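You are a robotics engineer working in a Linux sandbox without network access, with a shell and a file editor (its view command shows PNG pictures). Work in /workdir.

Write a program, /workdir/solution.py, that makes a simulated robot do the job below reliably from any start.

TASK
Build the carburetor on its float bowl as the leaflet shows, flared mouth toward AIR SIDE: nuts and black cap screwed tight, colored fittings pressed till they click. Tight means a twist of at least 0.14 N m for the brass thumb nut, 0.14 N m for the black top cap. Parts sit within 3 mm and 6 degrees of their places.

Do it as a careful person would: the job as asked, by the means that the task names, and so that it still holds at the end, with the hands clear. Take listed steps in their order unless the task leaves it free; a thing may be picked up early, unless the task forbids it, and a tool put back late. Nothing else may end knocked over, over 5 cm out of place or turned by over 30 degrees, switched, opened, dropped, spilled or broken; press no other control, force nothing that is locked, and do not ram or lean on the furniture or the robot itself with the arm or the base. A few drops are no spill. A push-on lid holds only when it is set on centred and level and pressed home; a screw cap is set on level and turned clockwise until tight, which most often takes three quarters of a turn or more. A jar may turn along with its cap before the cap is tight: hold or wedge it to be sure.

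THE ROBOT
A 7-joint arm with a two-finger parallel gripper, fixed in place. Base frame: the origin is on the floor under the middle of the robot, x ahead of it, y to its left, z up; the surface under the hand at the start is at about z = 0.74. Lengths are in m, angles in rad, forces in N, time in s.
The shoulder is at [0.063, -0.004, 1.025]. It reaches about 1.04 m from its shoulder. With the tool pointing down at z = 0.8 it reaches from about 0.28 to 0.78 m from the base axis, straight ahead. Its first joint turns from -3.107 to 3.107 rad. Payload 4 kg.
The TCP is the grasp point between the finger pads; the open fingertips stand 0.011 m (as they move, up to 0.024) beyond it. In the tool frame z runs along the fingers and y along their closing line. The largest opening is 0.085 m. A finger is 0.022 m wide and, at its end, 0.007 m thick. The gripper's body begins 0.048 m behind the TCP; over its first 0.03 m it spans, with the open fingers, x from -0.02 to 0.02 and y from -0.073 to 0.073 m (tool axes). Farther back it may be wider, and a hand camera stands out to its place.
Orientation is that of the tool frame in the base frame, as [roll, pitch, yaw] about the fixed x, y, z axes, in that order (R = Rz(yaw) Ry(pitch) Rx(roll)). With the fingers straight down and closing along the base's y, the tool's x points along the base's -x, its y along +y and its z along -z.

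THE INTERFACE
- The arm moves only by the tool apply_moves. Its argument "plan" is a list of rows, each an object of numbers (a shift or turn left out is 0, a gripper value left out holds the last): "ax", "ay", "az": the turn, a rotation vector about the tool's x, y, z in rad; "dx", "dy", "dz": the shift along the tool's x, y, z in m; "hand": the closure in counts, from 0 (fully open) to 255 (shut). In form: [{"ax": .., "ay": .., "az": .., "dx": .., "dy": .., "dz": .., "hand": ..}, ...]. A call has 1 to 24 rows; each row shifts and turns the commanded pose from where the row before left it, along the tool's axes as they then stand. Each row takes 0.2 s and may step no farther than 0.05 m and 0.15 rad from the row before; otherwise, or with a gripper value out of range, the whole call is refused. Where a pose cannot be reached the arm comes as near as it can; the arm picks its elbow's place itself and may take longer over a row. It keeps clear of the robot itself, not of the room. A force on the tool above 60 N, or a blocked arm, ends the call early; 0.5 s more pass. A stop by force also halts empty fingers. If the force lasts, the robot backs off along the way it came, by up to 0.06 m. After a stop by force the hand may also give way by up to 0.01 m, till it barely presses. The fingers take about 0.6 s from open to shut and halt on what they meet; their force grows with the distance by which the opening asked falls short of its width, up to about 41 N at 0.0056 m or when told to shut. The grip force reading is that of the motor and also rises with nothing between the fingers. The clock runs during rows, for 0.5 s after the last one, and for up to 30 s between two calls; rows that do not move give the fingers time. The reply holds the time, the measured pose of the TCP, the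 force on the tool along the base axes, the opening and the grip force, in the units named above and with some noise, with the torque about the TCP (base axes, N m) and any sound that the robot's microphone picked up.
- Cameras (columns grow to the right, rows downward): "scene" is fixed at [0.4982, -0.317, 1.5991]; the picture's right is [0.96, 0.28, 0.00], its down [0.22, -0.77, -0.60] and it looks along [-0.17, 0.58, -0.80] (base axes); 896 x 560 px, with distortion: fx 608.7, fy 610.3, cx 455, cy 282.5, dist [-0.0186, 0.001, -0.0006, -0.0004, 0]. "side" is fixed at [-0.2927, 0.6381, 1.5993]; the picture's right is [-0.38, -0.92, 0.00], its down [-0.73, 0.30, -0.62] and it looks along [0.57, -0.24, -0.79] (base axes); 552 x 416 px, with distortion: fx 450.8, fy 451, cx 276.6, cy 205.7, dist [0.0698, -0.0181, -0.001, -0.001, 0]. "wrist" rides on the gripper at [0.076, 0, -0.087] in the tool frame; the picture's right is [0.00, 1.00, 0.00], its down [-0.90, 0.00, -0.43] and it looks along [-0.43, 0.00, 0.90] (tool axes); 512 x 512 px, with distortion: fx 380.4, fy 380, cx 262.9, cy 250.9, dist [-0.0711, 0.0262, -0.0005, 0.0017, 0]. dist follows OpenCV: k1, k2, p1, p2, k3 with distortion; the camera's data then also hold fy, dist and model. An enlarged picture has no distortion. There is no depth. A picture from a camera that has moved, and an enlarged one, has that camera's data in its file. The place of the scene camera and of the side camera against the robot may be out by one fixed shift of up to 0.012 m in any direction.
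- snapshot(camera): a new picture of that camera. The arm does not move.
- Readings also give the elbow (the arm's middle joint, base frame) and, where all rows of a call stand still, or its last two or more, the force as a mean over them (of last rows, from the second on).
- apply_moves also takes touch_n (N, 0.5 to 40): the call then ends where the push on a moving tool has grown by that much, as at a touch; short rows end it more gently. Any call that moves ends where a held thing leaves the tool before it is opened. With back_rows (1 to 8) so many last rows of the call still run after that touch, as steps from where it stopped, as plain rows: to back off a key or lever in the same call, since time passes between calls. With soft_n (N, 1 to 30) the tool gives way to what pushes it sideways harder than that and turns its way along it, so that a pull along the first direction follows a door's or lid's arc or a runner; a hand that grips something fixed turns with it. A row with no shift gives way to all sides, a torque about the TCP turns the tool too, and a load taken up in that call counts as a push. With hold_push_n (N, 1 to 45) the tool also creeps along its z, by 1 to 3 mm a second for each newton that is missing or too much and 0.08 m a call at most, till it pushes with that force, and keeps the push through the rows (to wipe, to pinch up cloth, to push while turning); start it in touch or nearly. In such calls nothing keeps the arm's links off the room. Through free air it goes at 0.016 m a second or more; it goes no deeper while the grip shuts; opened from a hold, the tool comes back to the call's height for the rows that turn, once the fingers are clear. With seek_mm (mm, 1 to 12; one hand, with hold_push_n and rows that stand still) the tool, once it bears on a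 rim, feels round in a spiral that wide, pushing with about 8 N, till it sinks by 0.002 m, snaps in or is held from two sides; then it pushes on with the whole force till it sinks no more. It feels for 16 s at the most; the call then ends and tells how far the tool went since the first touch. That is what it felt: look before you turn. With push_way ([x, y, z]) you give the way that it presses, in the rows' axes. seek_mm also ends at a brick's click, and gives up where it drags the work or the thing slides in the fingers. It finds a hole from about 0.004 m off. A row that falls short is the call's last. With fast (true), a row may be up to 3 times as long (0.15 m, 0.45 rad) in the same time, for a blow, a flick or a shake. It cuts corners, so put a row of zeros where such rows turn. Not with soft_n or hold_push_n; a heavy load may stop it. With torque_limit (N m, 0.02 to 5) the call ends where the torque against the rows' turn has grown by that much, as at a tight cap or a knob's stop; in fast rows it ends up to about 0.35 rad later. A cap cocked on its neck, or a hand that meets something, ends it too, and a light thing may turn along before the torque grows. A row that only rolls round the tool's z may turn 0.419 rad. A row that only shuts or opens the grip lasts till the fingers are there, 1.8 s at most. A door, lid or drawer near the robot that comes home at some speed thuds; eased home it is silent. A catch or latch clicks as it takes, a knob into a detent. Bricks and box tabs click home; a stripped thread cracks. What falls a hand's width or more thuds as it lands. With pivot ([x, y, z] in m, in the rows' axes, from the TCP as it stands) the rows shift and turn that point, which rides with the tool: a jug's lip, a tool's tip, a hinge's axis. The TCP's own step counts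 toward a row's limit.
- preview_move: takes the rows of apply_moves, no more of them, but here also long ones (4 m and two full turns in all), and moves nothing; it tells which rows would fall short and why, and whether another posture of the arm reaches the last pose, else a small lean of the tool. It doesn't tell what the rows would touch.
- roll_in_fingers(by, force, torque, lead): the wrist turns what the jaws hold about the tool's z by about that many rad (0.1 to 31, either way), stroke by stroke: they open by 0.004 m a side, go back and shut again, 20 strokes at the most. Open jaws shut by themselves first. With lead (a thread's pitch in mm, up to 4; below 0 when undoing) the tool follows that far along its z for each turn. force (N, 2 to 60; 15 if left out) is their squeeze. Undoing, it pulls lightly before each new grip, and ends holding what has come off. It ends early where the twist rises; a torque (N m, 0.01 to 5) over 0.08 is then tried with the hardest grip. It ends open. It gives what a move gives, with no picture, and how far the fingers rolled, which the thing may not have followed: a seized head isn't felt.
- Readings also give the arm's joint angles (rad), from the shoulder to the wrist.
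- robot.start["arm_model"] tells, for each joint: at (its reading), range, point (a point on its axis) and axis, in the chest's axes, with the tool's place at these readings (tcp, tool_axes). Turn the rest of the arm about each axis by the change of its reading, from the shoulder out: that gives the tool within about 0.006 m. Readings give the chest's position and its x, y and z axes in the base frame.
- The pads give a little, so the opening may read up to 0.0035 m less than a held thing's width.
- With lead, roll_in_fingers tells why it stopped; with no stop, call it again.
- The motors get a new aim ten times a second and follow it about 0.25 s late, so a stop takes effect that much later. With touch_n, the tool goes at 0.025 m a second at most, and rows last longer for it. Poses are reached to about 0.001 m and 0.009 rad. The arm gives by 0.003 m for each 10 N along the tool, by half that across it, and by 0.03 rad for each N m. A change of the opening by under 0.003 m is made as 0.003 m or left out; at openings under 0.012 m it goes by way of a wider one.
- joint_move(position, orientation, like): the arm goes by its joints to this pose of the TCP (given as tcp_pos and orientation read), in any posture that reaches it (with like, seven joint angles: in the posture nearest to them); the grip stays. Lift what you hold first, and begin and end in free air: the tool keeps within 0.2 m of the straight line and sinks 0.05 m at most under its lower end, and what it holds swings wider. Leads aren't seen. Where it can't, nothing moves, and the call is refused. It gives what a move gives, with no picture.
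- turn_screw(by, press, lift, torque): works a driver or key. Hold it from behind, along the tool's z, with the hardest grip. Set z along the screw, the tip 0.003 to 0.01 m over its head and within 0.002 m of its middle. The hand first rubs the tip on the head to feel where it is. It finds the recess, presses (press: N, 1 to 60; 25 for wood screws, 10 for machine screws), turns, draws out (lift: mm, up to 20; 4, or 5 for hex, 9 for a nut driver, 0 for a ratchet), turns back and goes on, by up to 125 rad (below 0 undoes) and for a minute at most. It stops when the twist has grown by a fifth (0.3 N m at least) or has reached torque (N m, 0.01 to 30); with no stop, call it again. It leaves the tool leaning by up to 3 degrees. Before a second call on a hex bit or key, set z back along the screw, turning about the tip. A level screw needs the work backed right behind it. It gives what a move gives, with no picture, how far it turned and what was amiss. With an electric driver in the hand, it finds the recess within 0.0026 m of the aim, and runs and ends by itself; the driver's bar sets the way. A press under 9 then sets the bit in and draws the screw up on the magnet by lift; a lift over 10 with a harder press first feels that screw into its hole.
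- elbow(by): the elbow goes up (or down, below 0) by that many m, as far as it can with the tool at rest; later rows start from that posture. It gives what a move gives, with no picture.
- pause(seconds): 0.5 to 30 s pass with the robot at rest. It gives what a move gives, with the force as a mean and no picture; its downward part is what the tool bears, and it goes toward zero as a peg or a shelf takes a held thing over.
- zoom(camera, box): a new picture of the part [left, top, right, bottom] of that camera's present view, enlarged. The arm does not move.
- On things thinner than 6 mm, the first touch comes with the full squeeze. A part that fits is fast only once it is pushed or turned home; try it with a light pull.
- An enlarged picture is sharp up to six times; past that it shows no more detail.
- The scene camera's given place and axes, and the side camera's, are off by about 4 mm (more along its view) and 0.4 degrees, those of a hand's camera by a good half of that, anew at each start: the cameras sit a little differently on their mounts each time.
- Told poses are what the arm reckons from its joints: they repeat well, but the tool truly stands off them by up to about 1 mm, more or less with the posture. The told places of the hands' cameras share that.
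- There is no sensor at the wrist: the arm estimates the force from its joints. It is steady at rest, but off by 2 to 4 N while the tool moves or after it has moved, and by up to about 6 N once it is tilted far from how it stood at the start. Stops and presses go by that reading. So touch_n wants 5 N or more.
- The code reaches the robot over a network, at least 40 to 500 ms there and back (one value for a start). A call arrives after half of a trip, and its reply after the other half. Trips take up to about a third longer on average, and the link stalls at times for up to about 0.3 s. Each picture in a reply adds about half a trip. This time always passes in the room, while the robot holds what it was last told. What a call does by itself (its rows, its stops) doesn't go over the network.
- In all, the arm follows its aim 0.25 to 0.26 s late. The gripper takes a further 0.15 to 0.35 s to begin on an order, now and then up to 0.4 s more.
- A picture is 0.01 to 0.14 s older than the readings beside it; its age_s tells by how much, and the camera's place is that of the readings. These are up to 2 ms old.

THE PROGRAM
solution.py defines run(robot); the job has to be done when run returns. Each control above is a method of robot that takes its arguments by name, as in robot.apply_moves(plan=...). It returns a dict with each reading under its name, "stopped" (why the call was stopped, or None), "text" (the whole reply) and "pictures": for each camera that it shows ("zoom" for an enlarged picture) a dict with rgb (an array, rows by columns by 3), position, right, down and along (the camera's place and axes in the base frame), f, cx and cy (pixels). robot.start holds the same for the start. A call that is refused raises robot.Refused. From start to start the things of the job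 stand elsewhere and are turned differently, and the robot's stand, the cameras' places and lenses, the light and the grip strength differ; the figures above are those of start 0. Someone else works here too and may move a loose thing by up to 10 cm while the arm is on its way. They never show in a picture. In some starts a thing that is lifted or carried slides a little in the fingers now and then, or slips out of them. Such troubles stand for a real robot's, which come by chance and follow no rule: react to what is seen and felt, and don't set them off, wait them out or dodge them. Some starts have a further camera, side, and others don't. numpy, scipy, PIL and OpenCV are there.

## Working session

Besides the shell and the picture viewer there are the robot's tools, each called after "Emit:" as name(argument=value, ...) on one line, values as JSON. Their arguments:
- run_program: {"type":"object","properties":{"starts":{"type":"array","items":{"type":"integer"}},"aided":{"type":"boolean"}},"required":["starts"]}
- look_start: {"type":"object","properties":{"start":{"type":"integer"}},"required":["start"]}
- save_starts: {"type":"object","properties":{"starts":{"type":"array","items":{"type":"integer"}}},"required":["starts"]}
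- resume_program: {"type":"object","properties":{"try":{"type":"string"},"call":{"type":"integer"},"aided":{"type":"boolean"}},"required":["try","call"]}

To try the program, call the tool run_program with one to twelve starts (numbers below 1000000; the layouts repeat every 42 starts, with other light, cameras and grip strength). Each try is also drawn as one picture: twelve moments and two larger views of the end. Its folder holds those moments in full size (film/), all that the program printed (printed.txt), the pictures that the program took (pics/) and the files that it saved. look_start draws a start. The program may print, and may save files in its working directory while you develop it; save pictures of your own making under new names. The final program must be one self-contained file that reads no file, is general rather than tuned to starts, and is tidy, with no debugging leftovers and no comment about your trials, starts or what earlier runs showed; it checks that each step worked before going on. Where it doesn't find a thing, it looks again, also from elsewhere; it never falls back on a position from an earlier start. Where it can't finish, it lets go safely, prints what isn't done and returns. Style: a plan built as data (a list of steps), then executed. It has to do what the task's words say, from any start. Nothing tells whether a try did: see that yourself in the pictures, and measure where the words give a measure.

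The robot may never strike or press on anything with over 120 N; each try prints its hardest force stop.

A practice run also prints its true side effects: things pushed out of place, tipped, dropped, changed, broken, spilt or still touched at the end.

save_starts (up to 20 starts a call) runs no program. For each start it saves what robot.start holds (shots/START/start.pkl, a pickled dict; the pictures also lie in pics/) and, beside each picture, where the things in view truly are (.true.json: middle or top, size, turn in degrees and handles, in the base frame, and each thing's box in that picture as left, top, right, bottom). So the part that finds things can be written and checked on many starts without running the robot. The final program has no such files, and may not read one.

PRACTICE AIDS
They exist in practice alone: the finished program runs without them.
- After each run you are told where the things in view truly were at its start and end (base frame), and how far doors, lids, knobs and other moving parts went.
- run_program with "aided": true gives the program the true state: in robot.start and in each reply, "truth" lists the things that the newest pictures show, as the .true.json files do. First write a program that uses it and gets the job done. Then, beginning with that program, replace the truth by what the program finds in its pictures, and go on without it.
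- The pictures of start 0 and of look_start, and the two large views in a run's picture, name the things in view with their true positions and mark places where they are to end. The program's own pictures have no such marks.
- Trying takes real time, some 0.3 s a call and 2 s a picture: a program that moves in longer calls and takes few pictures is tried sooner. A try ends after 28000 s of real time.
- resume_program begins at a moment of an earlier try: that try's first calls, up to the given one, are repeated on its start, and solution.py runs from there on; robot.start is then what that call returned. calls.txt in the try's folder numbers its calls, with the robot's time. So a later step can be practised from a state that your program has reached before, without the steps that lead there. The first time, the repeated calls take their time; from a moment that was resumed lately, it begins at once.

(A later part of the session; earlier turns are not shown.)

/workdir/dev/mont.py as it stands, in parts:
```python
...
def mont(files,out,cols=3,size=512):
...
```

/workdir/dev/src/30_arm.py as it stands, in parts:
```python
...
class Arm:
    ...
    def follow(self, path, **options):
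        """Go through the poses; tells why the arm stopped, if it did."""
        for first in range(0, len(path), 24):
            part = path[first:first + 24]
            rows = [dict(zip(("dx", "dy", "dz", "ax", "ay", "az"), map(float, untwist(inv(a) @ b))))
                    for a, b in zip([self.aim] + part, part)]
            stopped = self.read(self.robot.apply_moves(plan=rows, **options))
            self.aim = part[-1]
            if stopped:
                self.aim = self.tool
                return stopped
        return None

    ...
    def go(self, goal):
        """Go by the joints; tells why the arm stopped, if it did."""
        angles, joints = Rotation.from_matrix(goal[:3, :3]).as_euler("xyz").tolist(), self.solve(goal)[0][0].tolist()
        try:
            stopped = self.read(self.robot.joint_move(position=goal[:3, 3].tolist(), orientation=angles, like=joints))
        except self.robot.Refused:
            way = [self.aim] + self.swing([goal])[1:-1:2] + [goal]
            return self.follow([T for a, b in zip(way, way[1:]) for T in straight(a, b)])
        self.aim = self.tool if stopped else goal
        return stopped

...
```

View /workdir/dev/a.png

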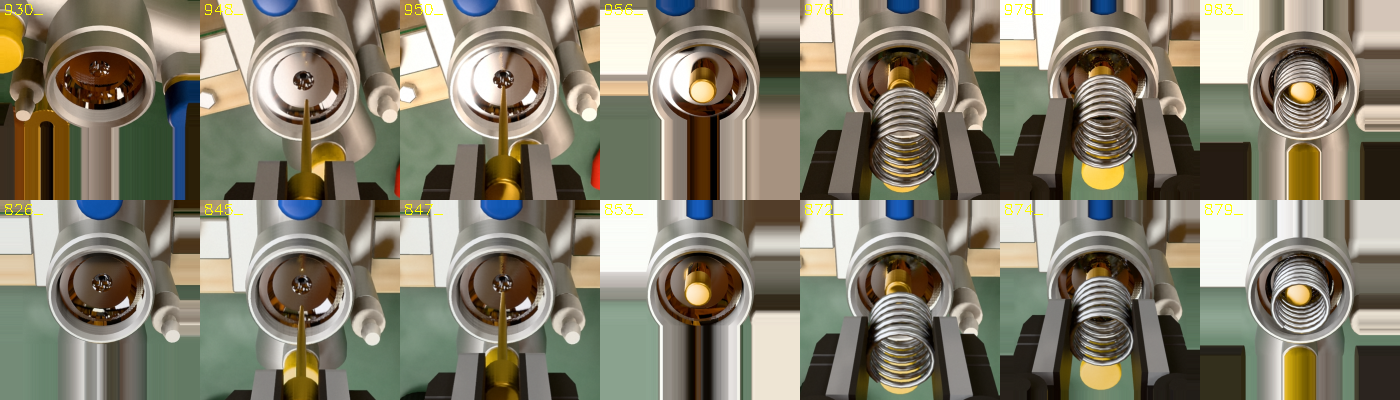

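Emit:
run_program(starts=[30,31,32,33,34,35,36,37,38,39,40,41], aided=false)

```text
start 30: the program ran to its end; ended at 2040 s after 1001 calls; force stops 0; side effects: none; picture: runs/043_start30/film.png
truly, at the start (base frame, m): black float middle [0.329, 0.373, 0.752], turned 110.0 degrees; black float middle [0.407, 0.28, 0.752], turned -88.0 degrees; green bowl gasket middle [0.141, 0.608, 0.755], turned -45.0 degrees; carburetor body middle [0.306, 0.534, 0.779], turned 37.0 degrees; throttle slide middle [0.556, 0.231, 0.769], turned -173.0 degrees; brass jet needle middle [0.623, 0.368, 0.778], turned -45.0 degrees; slide spring middle [0.752, 0.089, 0.752], turned 27.0 degrees; brass thumb nut middle [0.513, 0.355, 0.751], turned 167.0 degrees; black top cap middle [0.647, 0.421, 0.758], turned -145.0 degrees; red cable boot middle [0.677, 0.236, 0.748], turned 164.0 degrees; blue choke plunger middle [0.615, 0.114, 0.748], turned -143.0 degrees; yellow vent cap middle [0.707, 0.283, 0.773], turned -45.0 degrees; white fuel inlet middle [0.75, 0.24, 0.779], turned -45.0 degrees
truly, at the end (base frame, m): black float middle [0.495, 0.495, 0.776], turned 135.0 degrees; black float middle [0.517, 0.472, 0.776], turned -43.0 degrees; green bowl gasket middle [0.506, 0.485, 0.793], turned -45.0 degrees; carburetor body middle [0.505, 0.482, 0.834], turned -45.0 degrees; throttle slide middle [0.506, 0.483, 0.836], turned -145.0 degrees; slide spring middle [0.506, 0.484, 0.872], turned 72.0 degrees; brass thumb nut middle [0.46, 0.53, 0.815], turned -81.0 degrees; brass thumb nut middle [0.551, 0.439, 0.815], turned -118.0 degrees; black top cap middle [0.506, 0.484, 0.882], turned -44.0 degrees; red cable boot middle [0.506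, 0.484, 0.903], turned 142.0 degrees; blue choke plunger middle [0.532, 0.509, 0.859], turned -129.0 degrees; yellow vent cap middle [0.479, 0.457, 0.859], turned 30.0 degrees; white fuel inlet middle [0.512, 0.45, 0.848], turned 30.0 degrees
Done: first float on its pin
Done: second float on its pin
Done: gasket over the studs
Done: body over the studs
Done: first thumb nut
Done: second thumb nut
Done: white inlet in the side boss
Done: blue choke in the rear boss
Done: yellow vent in the front boss
Done: slide in the tower
Done: needle in the slide
Done: spring in the slide
Done: black cap on the tower
Done: red boot on the cap

start 31: the program ran to its end; ended at 2046 s after 1107 calls; force stops 0; side effects: none; picture: runs/043_start31/film.png
truly, at the start (base frame, m): black float middle [0.404, 0.382, 0.752], turned 94.0 degrees; black float middle [0.269, 0.453, 0.752], turned -153.0 degrees; green bowl gasket middle [0.174, 0.574, 0.755], turned -40.0 degrees; carburetor body middle [0.367, 0.575, 0.779], turned -80.0 degrees; throttle slide middle [0.59, 0.305, 0.769], turned -174.0 degrees; brass jet needle middle [0.659, 0.333, 0.778], turned -45.0 degrees; slide spring middle [0.492, 0.281, 0.752], turned 63.0 degrees; brass thumb nut middle [0.082, 0.557, 0.751], turned 93.0 degrees; brass thumb nut middle [0.225, 0.669, 0.751], turned 56.0 degrees; black top cap middle [0.697, 0.168, 0.758], turned -41.0 degrees; red cable boot middle [0.779, 0.319, 0.748], turned 52.0 degrees; blue choke plunger middle [0.626, 0.177, 0.748], turned 133.0 degrees; yellow vent cap middle [0.742, 0.248, 0.773], turned -45.0 degrees; white fuel inlet middle [0.785, 0.205, 0.779], turned -45.0 degrees
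truly, at the end (base frame, m): black float middle [0.529, 0.461, 0.776], turned 135.0 degrees; black float middle [0.553, 0.438, 0.776], turned 136.0 degrees; green bowl gasket middle [0.541, 0.449, 0.793], turned 135.0 degrees; carburetor body middle [0.54, 0.448, 0.834], turned -45.0 degrees; throttle slide middle [0.542, 0.45, 0.836], turned -173.0 degrees; brass jet needle middle [0.542, 0.45, 0.838], turned -23.0 degrees; slide spring middle [0.541, 0.451, 0.872], turned 78.0 degrees; brass thumb nut middle [0.496, 0.494, 0.815], turned -82.0 degrees; brass thumb nut middle [0.586, 0.404, 0.815], turned -82.0 degrees; black top cap middle [0.541, 0.449, 0.881], turned 61.0 degrees; red cable boot middle [0.541, 0.449, 0.903], turned -63.0 degrees; blue choke plunger middle [0.567, 0.475, 0.859], turned -121.0 degrees; yellow vent cap middle [0.514, 0.423, 0.859], turned 14.0 degrees; white fuel inlet middle [0.547, 0.416, 0.848], turned 30.0 degrees
Done: first float on its pin
Done: second float on its pin
Done: gasket over the studs
Done: body over the studs
Done: first thumb nut
Done: second thumb nut
Done: white inlet in the side boss
Done: blue choke in the rear boss
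Done: yellow vent in the front boss
Done: slide in the tower
Done: needle in the slide
Done: spring in the slide
Done: black cap on the tower
Done: red boot on the cap

start 32: the program ran to its end; ended at 1764 s after 984 calls; force stops 0; side effects: none; picture: runs/043_start32/film.png
truly, at the start (base frame, m): black float middle [0.372, 0.413, 0.752], turned 130.0 degrees; black float middle [0.501, 0.25, 0.752], turned 116.0 degrees; green bowl gasket middle [0.144, 0.604, 0.755], turned -49.0 degrees; carburetor body middle [0.358, 0.595, 0.779], turned -1.0 degrees; throttle slide middle [0.56, 0.225, 0.769], turned 151.0 degrees; brass jet needle middle [0.623, 0.368, 0.778], turned -45.0 degrees; slide spring middle [0.401, 0.379, 0.752], turned 97.0 degrees; brass thumb nut middle [0.217, 0.698, 0.751], turned 124.0 degrees; brass thumb nut middle [0.13, 0.762, 0.751], turned -91.0 degrees; black top cap middle [0.653, 0.094, 0.758], turned -19.0 degrees; red cable boot middle [0.259, 0.374, 0.748], turned -57.0 degrees; blue choke plunger middle [0.507, 0.335, 0.748], turned -117.0 degrees; yellow vent cap middle [0.707, 0.283, 0.773], turned -45.0 degrees; white fuel inlet middle [0.749, 0.241, 0.779], turned -45.0 degrees
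truly, at the end (base frame, m): black float middle [0.494, 0.496, 0.776], turned 134.0 degrees; black float middle [0.517, 0.473, 0.776], turned 135.0 degrees; green bowl gasket middle [0.506, 0.484, 0.793], turned -45.0 degrees; carburetor body middle [0.504, 0.483, 0.834], turned -45.0 degrees; throttle slide middle [0.506, 0.485, 0.836], turned 170.0 degrees; brass jet needle middle [0.505, 0.485, 0.838], turned -4.0 degrees; slide spring middle [0.506, 0.486, 0.872], turned 81.0 degrees; brass thumb nut middle [0.551, 0.439, 0.815], turned -84.0 degrees; brass thumb nut middle [0.46, 0.53, 0.815], turned -76.0 degrees; black top cap middle [0.505, 0.485, 0.882], turned 163.0 degrees; red cable boot middle [0.505, 0.485, 0.903], turned 147.0 degrees; blue choke plunger middle [0.531, 0.51, 0.859], turned -39.0 degrees; yellow vent cap middle [0.478, 0.458, 0.859], turned 16.0 degrees; white fuel inlet middle [0.511, 0.451, 0.848], turned 31.0 degrees
Done: first float on its pin
Done: second float on its pin
Done: gasket over the studs
Done: body over the studs
Done: first thumb nut
Done: second thumb nut
Done: white inlet in the side boss
Done: blue choke in the rear boss
Done: yellow vent in the front boss
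Done: slide in the tower
Done: needle in the slide
Done: spring in the slide
Done: black cap on the tower
Done: red boot on the cap

start 33: the program ran to its end; ended at 2148 s after 1032 calls; force stops 0; side effects: none; picture: runs/043_start33/film.png
truly, at the start (base frame, m): black float middle [0.127, 0.459, 0.752], turned 5.0 degrees; black float middle [0.214, 0.636, 0.752], turned 45.0 degrees; green bowl gasket middle [0.035, 0.573, 0.755], turned -45.0 degrees; carburetor body middle [0.322, 0.286, 0.779], turned 21.0 degrees; throttle slide middle [0.428, 0.189, 0.769], turned 71.0 degrees; brass jet needle middle [0.517, 0.333, 0.778], turned -45.0 degrees; slide spring middle [0.57, 0.09, 0.752], turned -11.0 degrees; brass thumb nut middle [0.292, 0.544, 0.751], turned -145.0 degrees; brass thumb nut middle [0.285, 0.76, 0.751], turned -62.0 degrees; black top cap middle [0.516, 0.203, 0.758], turned 151.0 degrees; red cable boot middle [0.211, 0.431, 0.748], turned 40.0 degrees; blue choke plunger middle [0.62, 0.315, 0.748], turned 114.0 degrees; yellow vent cap middle [0.601, 0.248, 0.773], turned -45.0 degrees; white fuel inlet middle [0.643, 0.205, 0.779], turned -45.0 degrees
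truly, at the end (base frame, m): black float middle [0.411, 0.437, 0.776], turned -44.0 degrees; black float middle [0.388, 0.461, 0.776], turned -46.0 degrees; green bowl gasket middle [0.4, 0.449, 0.793], turned -45.0 degrees; carburetor body middle [0.398, 0.448, 0.834], turned -45.0 degrees; throttle slide middle [0.399, 0.45, 0.836], turned 100.0 degrees; brass jet needle middle [0.4, 0.449, 0.838], turned 15.0 degrees; slide spring middle [0.399, 0.449, 0.872], turned 33.0 degrees; brass thumb nut middle [0.354, 0.494, 0.815], turned -76.0 degrees; brass thumb nut middle [0.445, 0.404, 0.815], turned -148.0 degrees; black top cap middle [0.399, 0.449, 0.882], turned -33.0 degrees; red cable boot middle [0.399, 0.449, 0.903], turned -52.0 degrees; blue choke plunger middle [0.425, 0.475, 0.859], turned 41.0 degrees; yellow vent cap middle [0.372, 0.422, 0.859], turned -15.0 degrees; white fuel inlet middle [0.405, 0.415, 0.848], turned 19.0 degrees
Done: first float on its pin
Done: second float on its pin
Done: gasket over the studs
body over the studs: the carburetor body is no longer at its place
Done: body over the studs
Done: first thumb nut
second thumb nut: the thumb nut slipped out of the fingers
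Done: second thumb nut
Done: white inlet in the side boss
Done: blue choke in the rear boss
Done: yellow vent in the front boss
Done: slide in the tower
Done: needle in the slide
Done: spring in the slide
Done: black cap on the tower
Done: red boot on the cap

start 34: the program ran to its end; ended at 2028 s after 986 calls; force stops 0; side effects: none; picture: runs/043_start34/film.png
truly, at the start (base frame, m): black float middle [0.225, 0.649, 0.752], turned 117.0 degrees; black float middle [0.305, 0.474, 0.752], turned -131.0 degrees; green bowl gasket middle [0.141, 0.608, 0.755], turned -45.0 degrees; carburetor body middle [0.371, 0.594, 0.779], turned 27.0 degrees; throttle slide middle [0.58, 0.175, 0.769], turned -36.0 degrees; brass jet needle middle [0.623, 0.368, 0.778], turned -45.0 degrees; slide spring middle [0.429, 0.417, 0.752], turned 26.0 degrees; brass thumb nut middle [0.284, 0.393, 0.751], turned 86.0 degrees; brass thumb nut middle [0.116, 0.531, 0.751], turned 114.0 degrees; black top cap middle [0.457, 0.236, 0.758], turned -124.0 degrees; red cable boot middle [0.549, 0.349, 0.748], turned -64.0 degrees; blue choke plunger middle [0.687, 0.043, 0.748], turned -100.0 degrees; yellow vent cap middle [0.707, 0.283, 0.773], turned -45.0 degrees; white fuel inlet middle [0.749, 0.241, 0.779], turned -45.0 degrees
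truly, at the end (base frame, m): black float middle [0.494, 0.496, 0.776], turned 134.0 degrees; black float middle [0.517, 0.473, 0.776], turned 135.0 degrees; green bowl gasket middle [0.506, 0.485, 0.793], turned -45.0 degrees; carburetor body middle [0.504, 0.483, 0.834], turned -45.0 degrees; throttle slide middle [0.506, 0.485, 0.836], turned 3.0 degrees; brass jet needle middle [0.506, 0.485, 0.838], turned 43.0 degrees; slide spring middle [0.506, 0.485, 0.872], turned -6.0 degrees; brass thumb nut middle [0.551, 0.439, 0.815], turned -73.0 degrees; brass thumb nut middle [0.46, 0.53, 0.815], turned -88.0 degrees; black top cap middle [0.505, 0.484, 0.882], turned 7.0 degrees; red cable boot middle [0.505, 0.484, 0.903], turned 160.0 degrees; blue choke plunger middle [0.531, 0.51, 0.859], turned -96.0 degrees; yellow vent cap middle [0.478, 0.457, 0.859], turned -1.0 degrees; white fuel inlet middle [0.511, 0.45, 0.848], turned 28.0 degrees
Done: first float on its pin
Done: second float on its pin
Done: gasket over the studs
Done: body over the studs
Done: first thumb nut
Done: second thumb nut
Done: white inlet in the side boss
Done: blue choke in the rear boss
Done: yellow vent in the front boss
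Done: slide in the tower
Done: needle in the slide
Done: spring in the slide
Done: black cap on the tower
Done: red boot on the cap

start 35: the program ran to its end; ended at 1982 s after 973 calls; force stops 0; side effects: none; picture: runs/043_start35/film.png
truly, at the start (base frame, m): black float middle [0.591, 0.376, 0.752], turned 43.0 degrees; black float middle [0.212, 0.38, 0.752], turned 117.0 degrees; green bowl gasket middle [0.141, 0.467, 0.755], turned -45.0 degrees; carburetor body middle [0.396, 0.459, 0.779], turned 65.0 degrees; throttle slide middle [0.479, 0.024, 0.769], turned -94.0 degrees; brass jet needle middle [0.623, 0.227, 0.778], turned -45.0 degrees; slide spring middle [0.528, 0.143, 0.752], turned -136.0 degrees; brass thumb nut middle [0.276, 0.605, 0.751], turned 44.0 degrees; brass thumb nut middle [0.305, 0.525, 0.751], turned 118.0 degrees; black top cap middle [0.624, -0.052, 0.758], turned -30.0 degrees; red cable boot middle [0.639, 0.322, 0.748], turned 72.0 degrees; blue choke plunger middle [0.613, 0.052, 0.748], turned 144.0 degrees; yellow vent cap middle [0.707, 0.142, 0.773], turned -45.0 degrees; white fuel inlet middle [0.75, 0.099, 0.779], turned -45.0 degrees; tip-up leaflet middle [0.832, 0.33, 0.873], turned 135.0 degrees
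truly, at the end (base frame, m): black float middle [0.494, 0.355, 0.776], turned -45.0 degrees; black float middle [0.517, 0.332, 0.776], turned 135.0 degrees; green bowl gasket middle [0.506, 0.343, 0.793], turned 135.0 degrees; carburetor body middle [0.504, 0.341, 0.834], turned -45.0 degrees; throttle slide middle [0.506, 0.342, 0.836], turned -51.0 degrees; brass jet needle middle [0.506, 0.343, 0.838], turned 37.0 degrees; slide spring middle [0.506, 0.343, 0.872], turned -103.0 degrees; brass thumb nut middle [0.551, 0.298, 0.815], turned -88.0 degrees; brass thumb nut middle [0.46, 0.388, 0.815], turned -76.0 degrees; black top cap middle [0.505, 0.342, 0.882], turned 158.0 degrees; red cable boot middle [0.505, 0.342, 0.903], turned 152.0 degrees; blue choke plunger middle [0.531, 0.368, 0.859], turned -110.0 degrees; yellow vent cap middle [0.479, 0.315, 0.859], turned -15.0 degrees; white fuel inlet middle [0.511, 0.308, 0.848], turned 45.0 degrees
Done: first float on its pin
Done: second float on its pin
Done: gasket over the studs
Done: body over the studs
Done: first thumb nut
Done: second thumb nut
Done: white inlet in the side boss
Done: blue choke in the rear boss
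Done: yellow vent in the front boss
Done: slide in the tower
Done: needle in the slide
Done: spring in the slide
Done: black cap on the tower
Done: red boot on the cap

start 36: the program ran to its end; ended at 2408 s after 1127 calls; force stops 0; side effects: none; picture: runs/043_start36/film.png
truly, at the start (base frame, m): black float middle [0.278, 0.37, 0.752], turned -112.0 degrees; black float middle [0.442, 0.288, 0.752], turned -143.0 degrees; green bowl gasket middle [0.212, 0.467, 0.755], turned -45.0 degrees; carburetor body middle [0.409, 0.469, 0.779], turned 81.0 degrees; throttle slide middle [0.621, 0.014, 0.769], turned 174.0 degrees; brass jet needle middle [0.694, 0.227, 0.778], turned -45.0 degrees; slide spring middle [0.568, 0.197, 0.752], turned -61.0 degrees; brass thumb nut middle [0.098, 0.469, 0.751], turned -92.0 degrees; brass thumb nut middle [0.169, 0.591, 0.751], turned -3.0 degrees; black top cap middle [0.362, 0.253, 0.758], turned -140.0 degrees; red cable boot middle [0.372, 0.317, 0.748], turned 138.0 degrees; blue choke plunger middle [0.703, 0.276, 0.748], turned 6.0 degrees; yellow vent cap middle [0.778, 0.141, 0.773], turned -45.0 degrees; white fuel inlet middle [0.82, 0.099, 0.779], turned -45.0 degrees
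truly, at the end (base frame, m): black float middle [0.588, 0.331, 0.776], turned -44.0 degrees; black float middle [0.565, 0.354, 0.776], turned -44.0 degrees; green bowl gasket middle [0.577, 0.343, 0.793], turned 135.0 degrees; carburetor body middle [0.575, 0.341, 0.834], turned -45.0 degrees; throttle slide middle [0.621, 0.014, 0.769], turned 174.0 degrees; brass jet needle middle [0.694, 0.227, 0.778], turned -45.0 degrees; slide spring middle [0.568, 0.197, 0.752], turned -61.0 degrees; brass thumb nut middle [0.622, 0.298, 0.815], turned -89.0 degrees; brass thumb nut middle [0.531, 0.388, 0.815], turned 142.0 degrees; black top cap middle [0.362, 0.253, 0.758], turned -140.0 degrees; red cable boot middle [0.372, 0.317, 0.748], turned 138.0 degrees; blue choke plunger middle [0.602, 0.368, 0.859], turned -143.0 degrees; yellow vent cap middle [0.553, 0.326, 0.858], turned -13.0 degrees; white fuel inlet middle [0.582, 0.309, 0.848], turned 45.0 degrees
Done: first float on its pin
Done: second float on its pin
Done: gasket over the studs
Done: body over the studs
first thumb nut: the thumb nut slipped out of the fingers
Done: first thumb nut
Done: second thumb nut
Done: white inlet in the side boss
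Done: blue choke in the rear boss
yellow vent in the front boss: the yellow vent cap does not sit in its place
yellow vent in the front boss: the yellow vent cap is no longer at its place
Stopped: the yellow vent cap was not found. Not done: yellow vent in the front boss; slide in the tower; needle in the slide; spring in the slide; black cap on the tower; red boot on the cap.

start 37: the program ran to its end; ended at 361 s after 114 calls; force stops 0; side effects: none; picture: runs/043_start37/film.png
truly, at the start (base frame, m): black float middle [0.24, 0.754, 0.752], turned -139.0 degrees; black float middle [0.37, 0.685, 0.752], turned -15.0 degrees; green bowl gasket middle [0.141, 0.537, 0.755], turned -45.0 degrees; carburetor body middle [0.394, 0.528, 0.779], turned -84.0 degrees; throttle slide middle [0.859, 0.103, 0.769], turned 20.0 degrees; brass jet needle middle [0.623, 0.298, 0.778], turned -45.0 degrees; slide spring middle [0.562, 0.231, 0.752], turned 142.0 degrees; brass thumb nut middle [0.049, 0.541, 0.751], turned 53.0 degrees; brass thumb nut middle [0.224, 0.35, 0.751], turned 178.0 degrees; black top cap middle [0.64, 0.194, 0.758], turned 47.0 degrees; red cable boot middle [0.74, 0.072, 0.748], turned 15.0 degrees; blue choke plunger middle [0.478, 0.262, 0.748], turned -100.0 degrees; yellow vent cap middle [0.707, 0.212, 0.773], turned -45.0 degrees; white fuel inlet middle [0.75, 0.17, 0.779], turned -45.0 degrees
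truly, at the end (base frame, m): black float middle [0.24, 0.754, 0.752], turned -139.0 degrees; black float middle [0.37, 0.685, 0.752], turned -15.0 degrees; green bowl gasket middle [0.141, 0.537, 0.755], turned -45.0 degrees; carburetor body middle [0.394, 0.528, 0.779], turned -84.0 degrees; throttle slide middle [0.859, 0.103, 0.769], turned 20.0 degrees; brass jet needle middle [0.623, 0.298, 0.778], turned -45.0 degrees; slide spring middle [0.562, 0.231, 0.752], turned 142.0 degrees; brass thumb nut middle [0.049, 0.541, 0.751], turned 53.0 degrees; brass thumb nut middle [0.224, 0.35, 0.751], turned 178.0 degrees; black top cap middle [0.64, 0.194, 0.758], turned 47.0 degrees; red cable boot middle [0.74, 0.072, 0.748], turned 15.0 degrees; blue choke plunger middle [0.478, 0.262, 0.748], turned -100.0 degrees; yellow vent cap middle [0.707, 0.212, 0.773], turned -45.0 degrees; white fuel inlet middle [0.75, 0.17, 0.779], turned -45.0 degrees
first float on its pin: there is no room to take the float
first float on its pin: there is no room to take the float
Stopped: there is no room to take the float. Not done: first float on its pin; second float on its pin; gasket over the studs; body over the studs; first thumb nut; second thumb nut; white inlet in the side boss; blue choke in the rear boss; yellow vent in the front boss; slide in the tower; needle in the slide; spring in the slide; black cap on the tower; red boot on the cap.

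start 38: the program ran to its end; ended at 2124 s after 1026 calls; force stops 0; side effects: none; picture: runs/043_start38/film.png
truly, at the start (base frame, m): black float middle [0.422, 0.313, 0.752], turned -165.0 degrees; black float middle [0.278, 0.395, 0.752], turned 64.0 degrees; green bowl gasket middle [0.212, 0.537, 0.755], turned -45.0 degrees; carburetor body middle [0.394, 0.629, 0.779], turned 126.0 degrees; throttle slide middle [0.728, 0.178, 0.769], turned -156.0 degrees; brass jet needle middle [0.694, 0.298, 0.778], turned -45.0 degrees; slide spring middle [0.654, 0.34, 0.752], turned -113.0 degrees; brass thumb nut middle [0.214, 0.417, 0.751], turned 64.0 degrees; brass thumb nut middle [0.46, 0.48, 0.751], turned -113.0 degrees; black top cap middle [0.6, 0.217, 0.758], turned -122.0 degrees; red cable boot middle [0.67, 0.12, 0.748], turned -73.0 degrees; blue choke plunger middle [0.863, 0.163, 0.748], turned -148.0 degrees; yellow vent cap middle [0.778, 0.212, 0.773], turned -45.0 degrees; white fuel inlet middle [0.82, 0.17, 0.779], turned -45.0 degrees
truly, at the end (base frame, m): black float middle [0.564, 0.426, 0.776], turned 135.0 degrees; black float middle [0.588, 0.402, 0.776], turned 135.0 degrees; green bowl gasket middle [0.575, 0.414, 0.793], turned 135.0 degrees; carburetor body middle [0.575, 0.413, 0.834], turned -45.0 degrees; throttle slide middle [0.577, 0.414, 0.836], turned -136.0 degrees; brass jet needle middle [0.577, 0.414, 0.838], turned -39.0 degrees; slide spring middle [0.577, 0.414, 0.872], turned -54.0 degrees; brass thumb nut middle [0.621, 0.369, 0.815], turned 87.0 degrees; brass thumb nut middle [0.531, 0.459, 0.815], turned -48.0 degrees; black top cap middle [0.576, 0.414, 0.882], turned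 51.0 degrees; red cable boot middle [0.576, 0.414, 0.903], turned 163.0 degrees; blue choke plunger middle [0.602, 0.44, 0.859], turned -113.0 degrees; yellow vent cap middle [0.55, 0.387, 0.859], turned -15.0 degrees; white fuel inlet middle [0.582, 0.38, 0.848], turned 28.0 degrees
Done: first float on its pin
Done: second float on its pin
Done: gasket over the studs
Done: body over the studs
Done: first thumb nut
Done: second thumb nut
Done: white inlet in the side boss
Done: blue choke in the rear boss
Done: yellow vent in the front boss
Done: slide in the tower
Done: needle in the slide
Done: spring in the slide
Done: black cap on the tower
Done: red boot on the cap

start 39: the program ran to its end; ended at 1906 s after 1005 calls; force stops 0; side effects: none; picture: runs/043_start39/film.png
truly, at the start (base frame, m): black float middle [0.422, 0.616, 0.752], turned 78.0 degrees; black float middle [0.418, 0.238, 0.752], turned 100.0 degrees; green bowl gasket middle [0.177, 0.502, 0.755], turned -45.0 degrees; carburetor body middle [0.35, 0.373, 0.779], turned 93.0 degrees; throttle slide middle [0.644, 0.306, 0.769], turned -171.0 degrees; brass jet needle middle [0.659, 0.262, 0.778], turned -45.0 degrees; slide spring middle [0.588, 0.246, 0.752], turned 66.0 degrees; brass thumb nut middle [0.276, 0.639, 0.751], turned -61.0 degrees; brass thumb nut middle [0.366, 0.556, 0.751], turned 1.0 degrees; black top cap middle [0.686, 0.089, 0.758], turned 116.0 degrees; red cable boot middle [0.213, 0.339, 0.748], turned -5.0 degrees; blue choke plunger middle [0.689, -0.038, 0.748], turned -39.0 degrees; yellow vent cap middle [0.742, 0.177, 0.773], turned -45.0 degrees; white fuel inlet middle [0.785, 0.135, 0.779], turned -45.0 degrees
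truly, at the end (base frame, m): black float middle [0.529, 0.39, 0.776], turned 134.0 degrees; black float middle [0.553, 0.367, 0.776], turned 134.0 degrees; green bowl gasket middle [0.541, 0.379, 0.793], turned 135.0 degrees; carburetor body middle [0.539, 0.377, 0.834], turned -45.0 degrees; throttle slide middle [0.54, 0.378, 0.836], turned -156.0 degrees; brass jet needle middle [0.54, 0.379, 0.838], turned -1.0 degrees; slide spring middle [0.541, 0.379, 0.872], turned 80.0 degrees; brass thumb nut middle [0.496, 0.424, 0.815], turned -98.0 degrees; brass thumb nut middle [0.586, 0.333, 0.815], turned -85.0 degrees; black top cap middle [0.54, 0.379, 0.882], turned -73.0 degrees; red cable boot middle [0.54, 0.379, 0.903], turned -53.0 degrees; blue choke plunger middle [0.566, 0.404, 0.859], turned -96.0 degrees; yellow vent cap middle [0.514, 0.352, 0.859], turned 19.0 degrees; white fuel inlet middle [0.546, 0.345, 0.848], turned 29.0 degrees
Done: first float on its pin
Done: second float on its pin
Done: gasket over the studs
Done: body over the studs
Done: first thumb nut
Done: second thumb nut
Done: white inlet in the side boss
Done: blue choke in the rear boss
Done: yellow vent in the front boss
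Done: slide in the tower
Done: needle in the slide
Done: spring in the slide
Done: black cap on the tower
Done: red boot on the cap

start 40: the program ran to its end; ended at 2108 s after 1191 calls; force stops 0; side effects: none; picture: runs/043_start40/film.png
truly, at the start (base frame, m): black float middle [0.32, 0.443, 0.752], turned -162.0 degrees; black float middle [0.468, 0.293, 0.752], turned -58.0 degrees; green bowl gasket middle [0.141, 0.608, 0.755], turned -45.0 degrees; carburetor body middle [0.326, 0.632, 0.779], turned -16.0 degrees; throttle slide middle [0.546, 0.339, 0.769], turned -101.0 degrees; brass jet needle middle [0.623, 0.368, 0.778], turned -45.0 degrees; slide spring middle [0.426, 0.438, 0.752], turned 20.0 degrees; brass thumb nut middle [0.159, 0.728, 0.751], turned -155.0 degrees; brass thumb nut middle [0.199, 0.845, 0.751], turned 26.0 degrees; black top cap middle [0.691, 0.182, 0.758], turned -19.0 degrees; red cable boot middle [0.363, 0.303, 0.748], turned -143.0 degrees; blue choke plunger middle [0.369, 0.37, 0.748], turned -148.0 degrees; yellow vent cap middle [0.707, 0.283, 0.773], turned -45.0 degrees; white fuel inlet middle [0.749, 0.241, 0.779], turned -45.0 degrees
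truly, at the end (base frame, m): black float middle [0.517, 0.473, 0.776], turned 135.0 degrees; black float middle [0.494, 0.496, 0.776], turned -44.0 degrees; green bowl gasket middle [0.505, 0.484, 0.793], turned -45.0 degrees; carburetor body middle [0.504, 0.484, 0.834], turned -45.0 degrees; throttle slide middle [0.505, 0.485, 0.836], turned -97.0 degrees; brass jet needle middle [0.505, 0.485, 0.838], turned -50.0 degrees; slide spring middle [0.506, 0.485, 0.872], turned 6.0 degrees; brass thumb nut middle [0.551, 0.439, 0.815], turned 100.0 degrees; brass thumb nut middle [0.46, 0.53, 0.815], turned -110.0 degrees; black top cap middle [0.505, 0.485, 0.882], turned 162.0 degrees; red cable boot middle [0.505, 0.485, 0.903], turned 162.0 degrees; blue choke plunger middle [0.531, 0.511, 0.859], turned -127.0 degrees; yellow vent cap middle [0.479, 0.458, 0.859], turned 15.0 degrees; white fuel inlet middle [0.511, 0.451, 0.848], turned 30.0 degrees
Done: first float on its pin
Done: second float on its pin
Done: gasket over the studs
Done: body over the studs
first thumb nut: the thumb nut slipped out of the fingers
Done: first thumb nut
Done: second thumb nut
Done: white inlet in the side boss
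blue choke in the rear boss: the blue choke plunger does not go into its place
Done: blue choke in the rear boss
Done: yellow vent in the front boss
Done: slide in the tower
Done: needle in the slide
Done: spring in the slide
Done: black cap on the tower
Done: red boot on the cap

start 41: the program ran to its end; ended at 1827 s after 1006 calls; force stops 0; side effects: none; picture: runs/043_start41/film.png
truly, at the start (base frame, m): black float middle [0.464, 0.191, 0.752], turned 37.0 degrees; black float middle [0.271, 0.345, 0.752], turned 177.0 degrees; green bowl gasket middle [0.177, 0.502, 0.755], turned -45.0 degrees; carburetor body middle [0.396, 0.541, 0.779], turned -39.0 degrees; throttle slide middle [0.553, 0.112, 0.769], turned -13.0 degrees; brass jet needle middle [0.659, 0.262, 0.778], turned -45.0 degrees; slide spring middle [0.604, 0.253, 0.752], turned 0.0 degrees; brass thumb nut middle [0.306, 0.508, 0.751], turned 128.0 degrees; brass thumb nut middle [0.194, 0.653, 0.751], turned 123.0 degrees; black top cap middle [0.733, 0.268, 0.758], turned 177.0 degrees; red cable boot middle [0.339, 0.242, 0.748], turned -19.0 degrees; blue choke plunger middle [0.441, 0.242, 0.748], turned -143.0 degrees; yellow vent cap middle [0.742, 0.177, 0.773], turned -45.0 degrees; white fuel inlet middle [0.785, 0.135, 0.779], turned -45.0 degrees
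truly, at the end (base frame, m): black float middle [0.529, 0.39, 0.776], turned 135.0 degrees; black float middle [0.553, 0.366, 0.776], turned 135.0 degrees; green bowl gasket middle [0.541, 0.379, 0.793], turned 135.0 degrees; carburetor body middle [0.539, 0.377, 0.834], turned -45.0 degrees; throttle slide middle [0.541, 0.378, 0.836], turned 14.0 degrees; brass jet needle middle [0.54, 0.378, 0.838], turned -72.0 degrees; slide spring middle [0.54, 0.378, 0.872], turned 33.0 degrees; brass thumb nut middle [0.586, 0.333, 0.815], turned -79.0 degrees; brass thumb nut middle [0.496, 0.424, 0.815], turned 88.0 degrees; black top cap middle [0.54, 0.378, 0.881], turned 8.0 degrees; red cable boot middle [0.54, 0.378, 0.903], turned -63.0 degrees; blue choke plunger middle [0.566, 0.404, 0.859], turned -71.0 degrees; yellow vent cap middle [0.514, 0.351, 0.859], turned 15.0 degrees; white fuel inlet middle [0.546, 0.344, 0.848], turned 29.0 degrees
Done: first float on its pin
Done: second float on its pin
Done: gasket over the studs
Done: body over the studs
Done: first thumb nut
Done: second thumb nut
Done: white inlet in the side boss
Done: blue choke in the rear boss
Done: yellow vent in the front boss
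Done: slide in the tower
Done: needle in the slide
spring in the slide: the slide spring is no longer at its place
Done: spring in the slide
Done: black cap on the tower
Done: red boot on the cap
```

View /workdir/runs/043_start37/film.png

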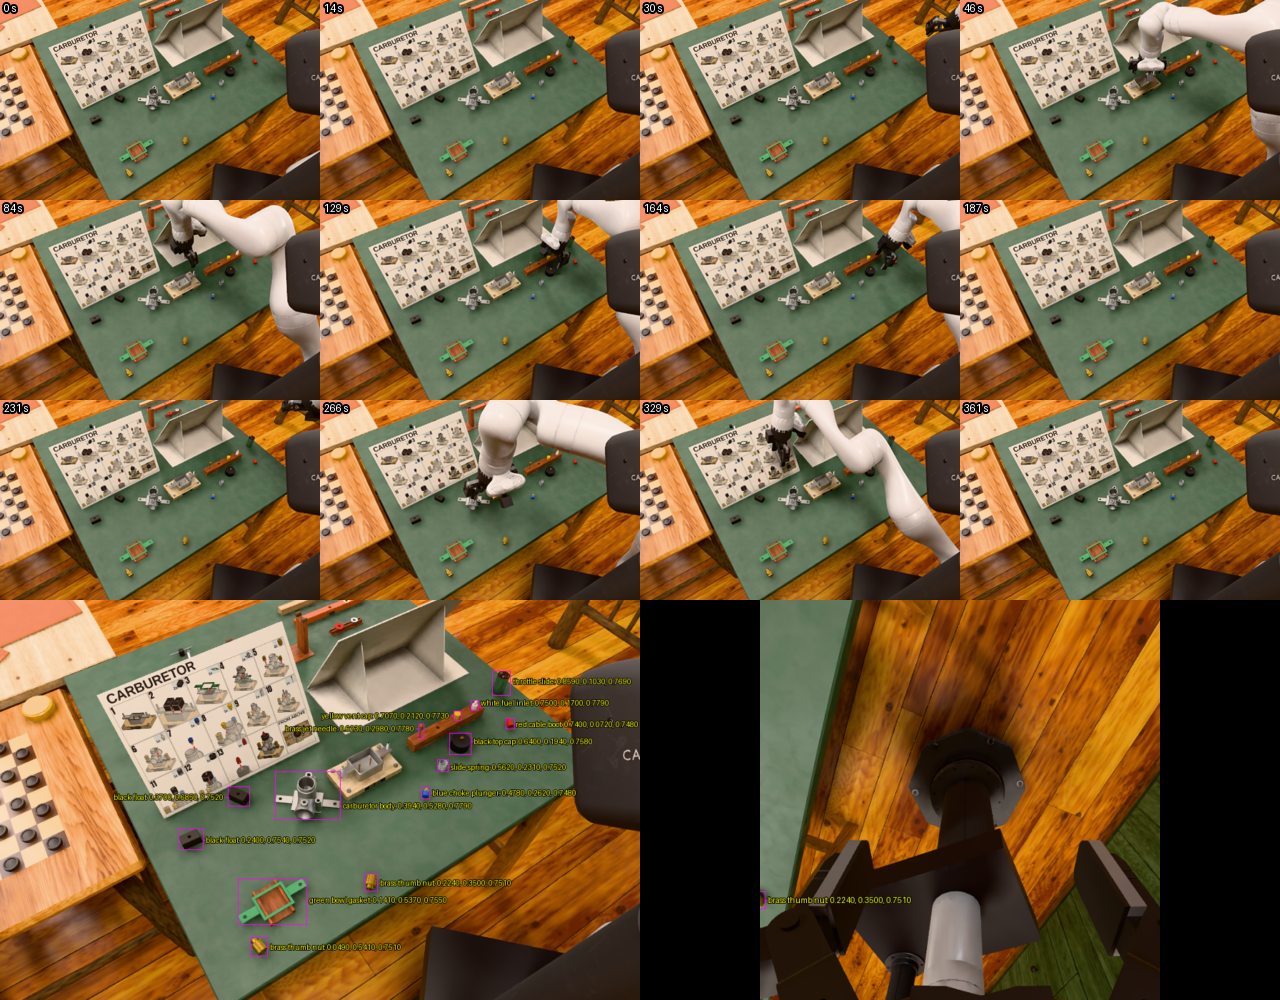

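```bash
cd /workdir; ls runs/043_start37/pics | grep png | tr '\n' ' '; echo; ls runs/043_start36/pics | grep png | sort -n | tail -75 | tr '\n' ' '; cat dev/mont.py; grep -n -B22 -A3 "slipped" runs/041_start53/log.txt | cut -c1-150
```

```text
000_scene.png 000_side.png 000_wrist.png 004_wrist.png 006_wrist.png 008_wrist.png 011_wrist.png 013_wrist.png 016_wrist.png 018_wrist.png 020_wrist.png 023_wrist.png 024_scene.png 025_side.png 028_zoom.png 031_zoom.png 034_zoom.png 037_zoom.png 039_zoom.png 042_zoom.png 045_zoom.png 048_zoom.png 051_zoom.png 054_zoom.png 057_zoom.png 059_zoom.png 062_zoom.png 064_zoom.png 067_zoom.png 070_wrist.png 073_wrist.png 075_wrist.png 077_wrist.png 079_wrist.png 082_wrist.png 084_wrist.png 086_wrist.png 088_wrist.png 091_wrist.png 093_wrist.png 095_wrist.png 097_wrist.png 099_wrist.png 102_wrist.png 104_wrist.png 106_wrist.png 108_wrist.png 112_zoom.png 117_zoom.png 123_zoom.png 128_zoom.png 132_zoom.png 134_zoom.png 
1001_zoom.png 1003_zoom.png 1007_wrist.png 1009_wrist.png 1011_wrist.png 1013_wrist.png 1015_wrist.png 1017_wrist.png 1019_wrist.png 1021_wrist.png 1023_wrist.png 1026_zoom.png 1028_zoom.png 1032_zoom.png 1034_zoom.png 1036_zoom.png 1040_zoom.png 1044_zoom.png 1046_zoom.png 1051_zoom.png 1054_zoom.png 1056_zoom.png 1059_zoom.png 1061_zoom.png 1064_zoom.png 1068_zoom.png 1071_wrist.png 1073_wrist.png 1075_wrist.png 1077_wrist.png 1079_wrist.png 1081_wrist.png 1083_wrist.png 1085_wrist.png 1087_wrist.png 1090_zoom.png 1092_zoom.png 1096_zoom.png 1098_zoom.png 1103_zoom.png 1105_zoom.png 1107_zoom.png 1109_zoom.png 1111_wrist.png 1113_wrist.png 1115_wrist.png 1117_wrist.png 1119_wrist.png 1121_wrist.png 1123_wrist.png 1126_wrist.png 1128_wrist.png 1131_zoom.png 1133_zoom.png 1137_zoom.png 1139_zoom.png 1144_zoom.png 1146_zoom.png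 1150_zoom.png 1152_zoom.png 1155_wrist.png 1157_wrist.png 1159_wrist.png 1161_wrist.png 1163_wrist.png 1165_wrist.png 1167_wrist.png 1169_wrist.png 1171_wrist.png 1174_zoom.png 1176_zoom.png 1180_zoom.png 1182_zoom.png 1184_zoom.png 1186_zoom.png import sys,cv2,numpy as np,glob,os
def mont(files,out,cols=3,size=512):
    ims=[]
    for f in files:
        im=cv2.imread(f) if isinstance(f,str) else f
        s=size/max(im.shape[:2]); 
        im=cv2.resize(im,None,fx=s,fy=s,interpolation=cv2.INTER_AREA if s<1 else cv2.INTER_CUBIC)
        c=np.zeros((size,size,3),np.uint8); c[:im.shape[0],:im.shape[1]]=im[:size,:size]
        if isinstance(f,str): cv2.putText(c,os.path.basename(f)[:3],(4,18),0,0.6,(255,255,255),2)
        ims.append(c)
    while len(ims)%cols: ims.append(ims[0]*0)
    cv2.imwrite(out,np.vstack([np.hstack(ims[i:i+cols]) for i in range(0,len(ims),cols)]))
if __name__=='__main__':
    run=glob.glob('/workdir/runs/%s_*'%sys.argv[1])[0]
    ids=[]
    for t in sys.argv[2].split(','):
        if '-' in t: a,b=t.split('-'); ids+=range(int(a),int(b)+1)
        else: ids.append(int(t))
    fs=[f for i in ids for f in sorted(glob.glob(run+'/pics/%03d_*.png'%i))]
    mont(fs,'/workdir/dev/'+(sys.argv[5] if len(sys.argv)>5 else 'a')+'.png',int(sys.argv[3]) if len(sys.argv)>3 else 3,int(sys.argv[4]) if len(sys.argv)>4 else 512)
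178-  142 apply {'n': 1, 'hand': 113} z=131.3 F=[ 1.1 -1.7  0.3] tz=-0.100 w=47.6 g=0  
179-  143 apply {'n': 6} z=176.4 F=[ 1.8 -1.3  0.8] tz=0.070 w=47.6 g=0  
180-  145 joint {} z=254.3 F=[ 0.7 -1.2  0. ] tz=-0.150 w=47.6 g=0  
181-  147 joint {} z=238.7 F=[ 0.9 -0.2 -1.3] tz=0.020 w=47.6 g=0  
182-# check 0.80 [-0.4  0.3  0.1  0.  -0.1 -0.4]
183-# truth carburetor body [ 0.2 -1.2] z [55, 133] tilt 0 yaw -0.3
184-== 4 first thumb nut call 148 cpu 79 wall 393
185-  149 joint {} z=120.5 F=[ 0.8  0.2 -1.3] tz=-0.020 w=47.6 g=0  
186-  150 joint {} z=105.8 F=[ 2.2 -1.2 -1. ] tz=0.130 w=47.6 g=0  
187-  152 joint {} z=105.4 F=[ 1.4 -2.1 -0.3] tz=0.090 w=47.6 g=0  
188-# examine thumb nut [(0.86, 0.94, 0.0), (0.38, 0.63, 1.0), (0.86, 0.94, -0.0), (0.46, 0.67, -1.0), (0.52, 0.65, 0.0), (0.52, 0.65, -0.0)]
189-# grasp (22, -60, 11.5, 2.5, 0) 0
190-  154 apply {'n': 1, 'hand': 156} z=105.4 F=[ 2.  -2.1  0.2] tz=0.000 w=33.6 g=0  
191-  155 joint {} z=84.7 F=[ 1.9 -0.6  0.4] tz=0.150 w=33.6 g=0  
192-# confirm 0.98 [-0.1  0.3 -0. ]
193-  157 apply {'n': 2} z=63.1 F=[ 1.8 -1.7  0.2] tz=0.110 w=33.6 g=0  
194-  158 apply {'touch_n': 6, 'n': 13} z=29.2 F=[ 0.9 -1.8  1.8] tz=0.060 w=33.6 g=0  
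195-# confirm 0.97 [ 0.1 -0.2 -0. ]
196-# off [ 0.7  1.3 -0.1]
197-  160 apply {'n': 1, 'hand': 255} z=29.3 F=[ 0.7 -1.4  1.9] tz=0.080 w=22.0 g=42  
198-  161 apply {'n': 2} z=38.7 F=[-0.4  0.6 -0.4] tz=-0.230 w=22.0 g=42  
199-  162 apply {'n': 6} z=70.1 F=[ 2.1 -1.7  0.4] tz=-0.010 w=0.0 g=33 stopped in row 6: the held thing left the tool 
200:# trouble the thumb nut slipped out of the fingers
201-  163 apply {'n': 5} z=109.3 F=[1.5 0.4 0.8] tz=-0.050 w=0.0 g=34  
202-  164 apply {'n': 1, 'hand': 0} z=108.9 F=[1.3 0.2 0.7] tz=-0.060 w=85.2 g=0  
203-  165 joint {} z=214.0 F=[ 2.8 -1.2 -0.6] tz=-0.010 w=85.2 g=0  
```

```bash
cd /workdir; ls runs/043_start36/pics | grep png | sort -n | awk -F_ '$1>900 && $1<1005' | tr '\n' ' '; echo; sed -n '880,950p' runs/043_start36/calls.txt | tr '\n' ';' | sed 's/apply_moves/a/g; s/joint_move/j/g'; python3 dev/mont.py 043_start36 0 2>/dev/null; python3 - <<'EOF'
import sys,glob; sys.path.insert(0,'dev')
from mont import mont
fs=sorted([f for f in glob.glob('runs/043_start36/pics/*zoom.png') if 940<int(f.split('/')[-1].split('_')[0])<1004],key=lambda f:int(f.split('/')[-1].split('_')[0]))
mont(fs,'dev/a.png',6,256); print(len(fs))
EOF
```

```text
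901_zoom.png 904_zoom.png 906_zoom.png 909_zoom.png 911_zoom.png 914_zoom.png 916_zoom.png 918_zoom.png 921_zoom.png 923_wrist.png 925_wrist.png 927_wrist.png 929_wrist.png 931_wrist.png 933_wrist.png 935_wrist.png 937_wrist.png 939_wrist.png 942_zoom.png 944_zoom.png 948_zoom.png 950_zoom.png 954_zoom.png 958_zoom.png 960_zoom.png 963_zoom.png 965_wrist.png 967_wrist.png 969_wrist.png 971_wrist.png 973_wrist.png 975_wrist.png 977_wrist.png 980_wrist.png 982_wrist.png 985_zoom.png 987_zoom.png 991_zoom.png 993_zoom.png 997_zoom.png 999_zoom.png 1001_zoom.png 1003_zoom.png 
880 1782.4 s snapshot;881 1784.6 s j;882 1784.8 s snapshot;883 1792.1 s j;884 1793.2 s j;885 1793.4 s zoom;886 1801.7 s j;887 1801.9 s zoom;888 1803.9 s j;889 1809.1 s j;890 1810.6 s j;891 1810.8 s zoom;892 1819.7 s j;893 1819.9 s zoom;894 1825.9 s j;895 1829.0 s j;896 1830.1 s j;897 1830.3 s zoom;898 1831.6 s j;899 1841.2 s j;900 1842.3 s j;901 1842.5 s zoom;902 1845.3 s j;903 1845.5 s zoom;904 1855.0 s j;905 1855.2 s zoom;906 1862.3 s j;907 1862.5 s snapshot;908 1864.8 s j;909 1865.0 s snapshot;910 1867.9 s j;911 1868.1 s snapshot;912 1870.3 s j;913 1870.5 s snapshot;914 1872.9 s j;915 1873.1 s snapshot;916 1875.8 s j;917 1876.0 s snapshot;918 1878.3 s j;919 1878.5 s snapshot;920 1882.5 s a;921 1882.7 s snapshot;922 1884.9 s j;923 1885.1 s snapshot;924 1892.6 s j;925 1893.7 s j;926 1893.9 s zoom;927 1901.2 s j;928 1901.5 s zoom;929 1903.3 s j;930 1908.6 s j;931 1909.7 s j;932 1909.9 s zoom;933 1919.5 s j;934 1919.7 s zoom;935 1924.6 s j;936 1928.9 s j;937 1930.2 s j;938 1930.4 s zoom;939 1935.5 s j;940 1935.7 s zoom;941 1938.7 s j;942 1939.1 s zoom;943 1945.9 s j;944 1946.1 s zoom;945 1947.9 s j;946 1954.3 s j;947 1954.5 s snapshot;948 1957.0 s j;949 1957.2 s snapshot;950 1959.5 s j;16
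```

View /workdir/dev/a.png

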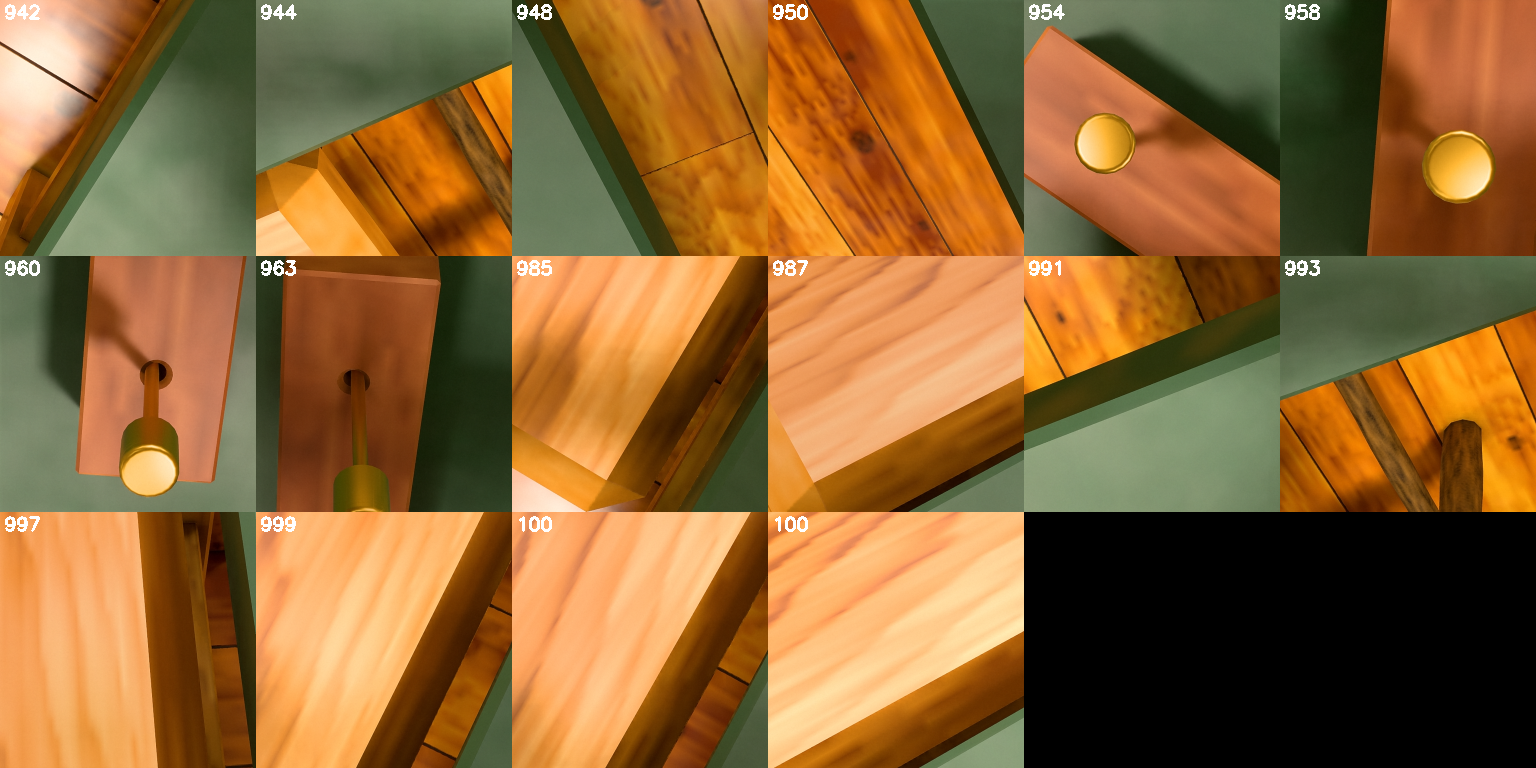

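```bash
cd /workdir; python3 - <<'EOF'
import sys,glob; sys.path.insert(0,'dev')
from mont import mont
fs=sorted([f for f in glob.glob('runs/043_start36/pics/*zoom.png') if 780<int(f.split('/')[-1].split('_')[0])<885],key=lambda f:int(f.split('/')[-1].split('_')[0]))
mont(fs[-30:],'dev/a.png',6,256); print(len(fs))
EOF
```

```text
22
```

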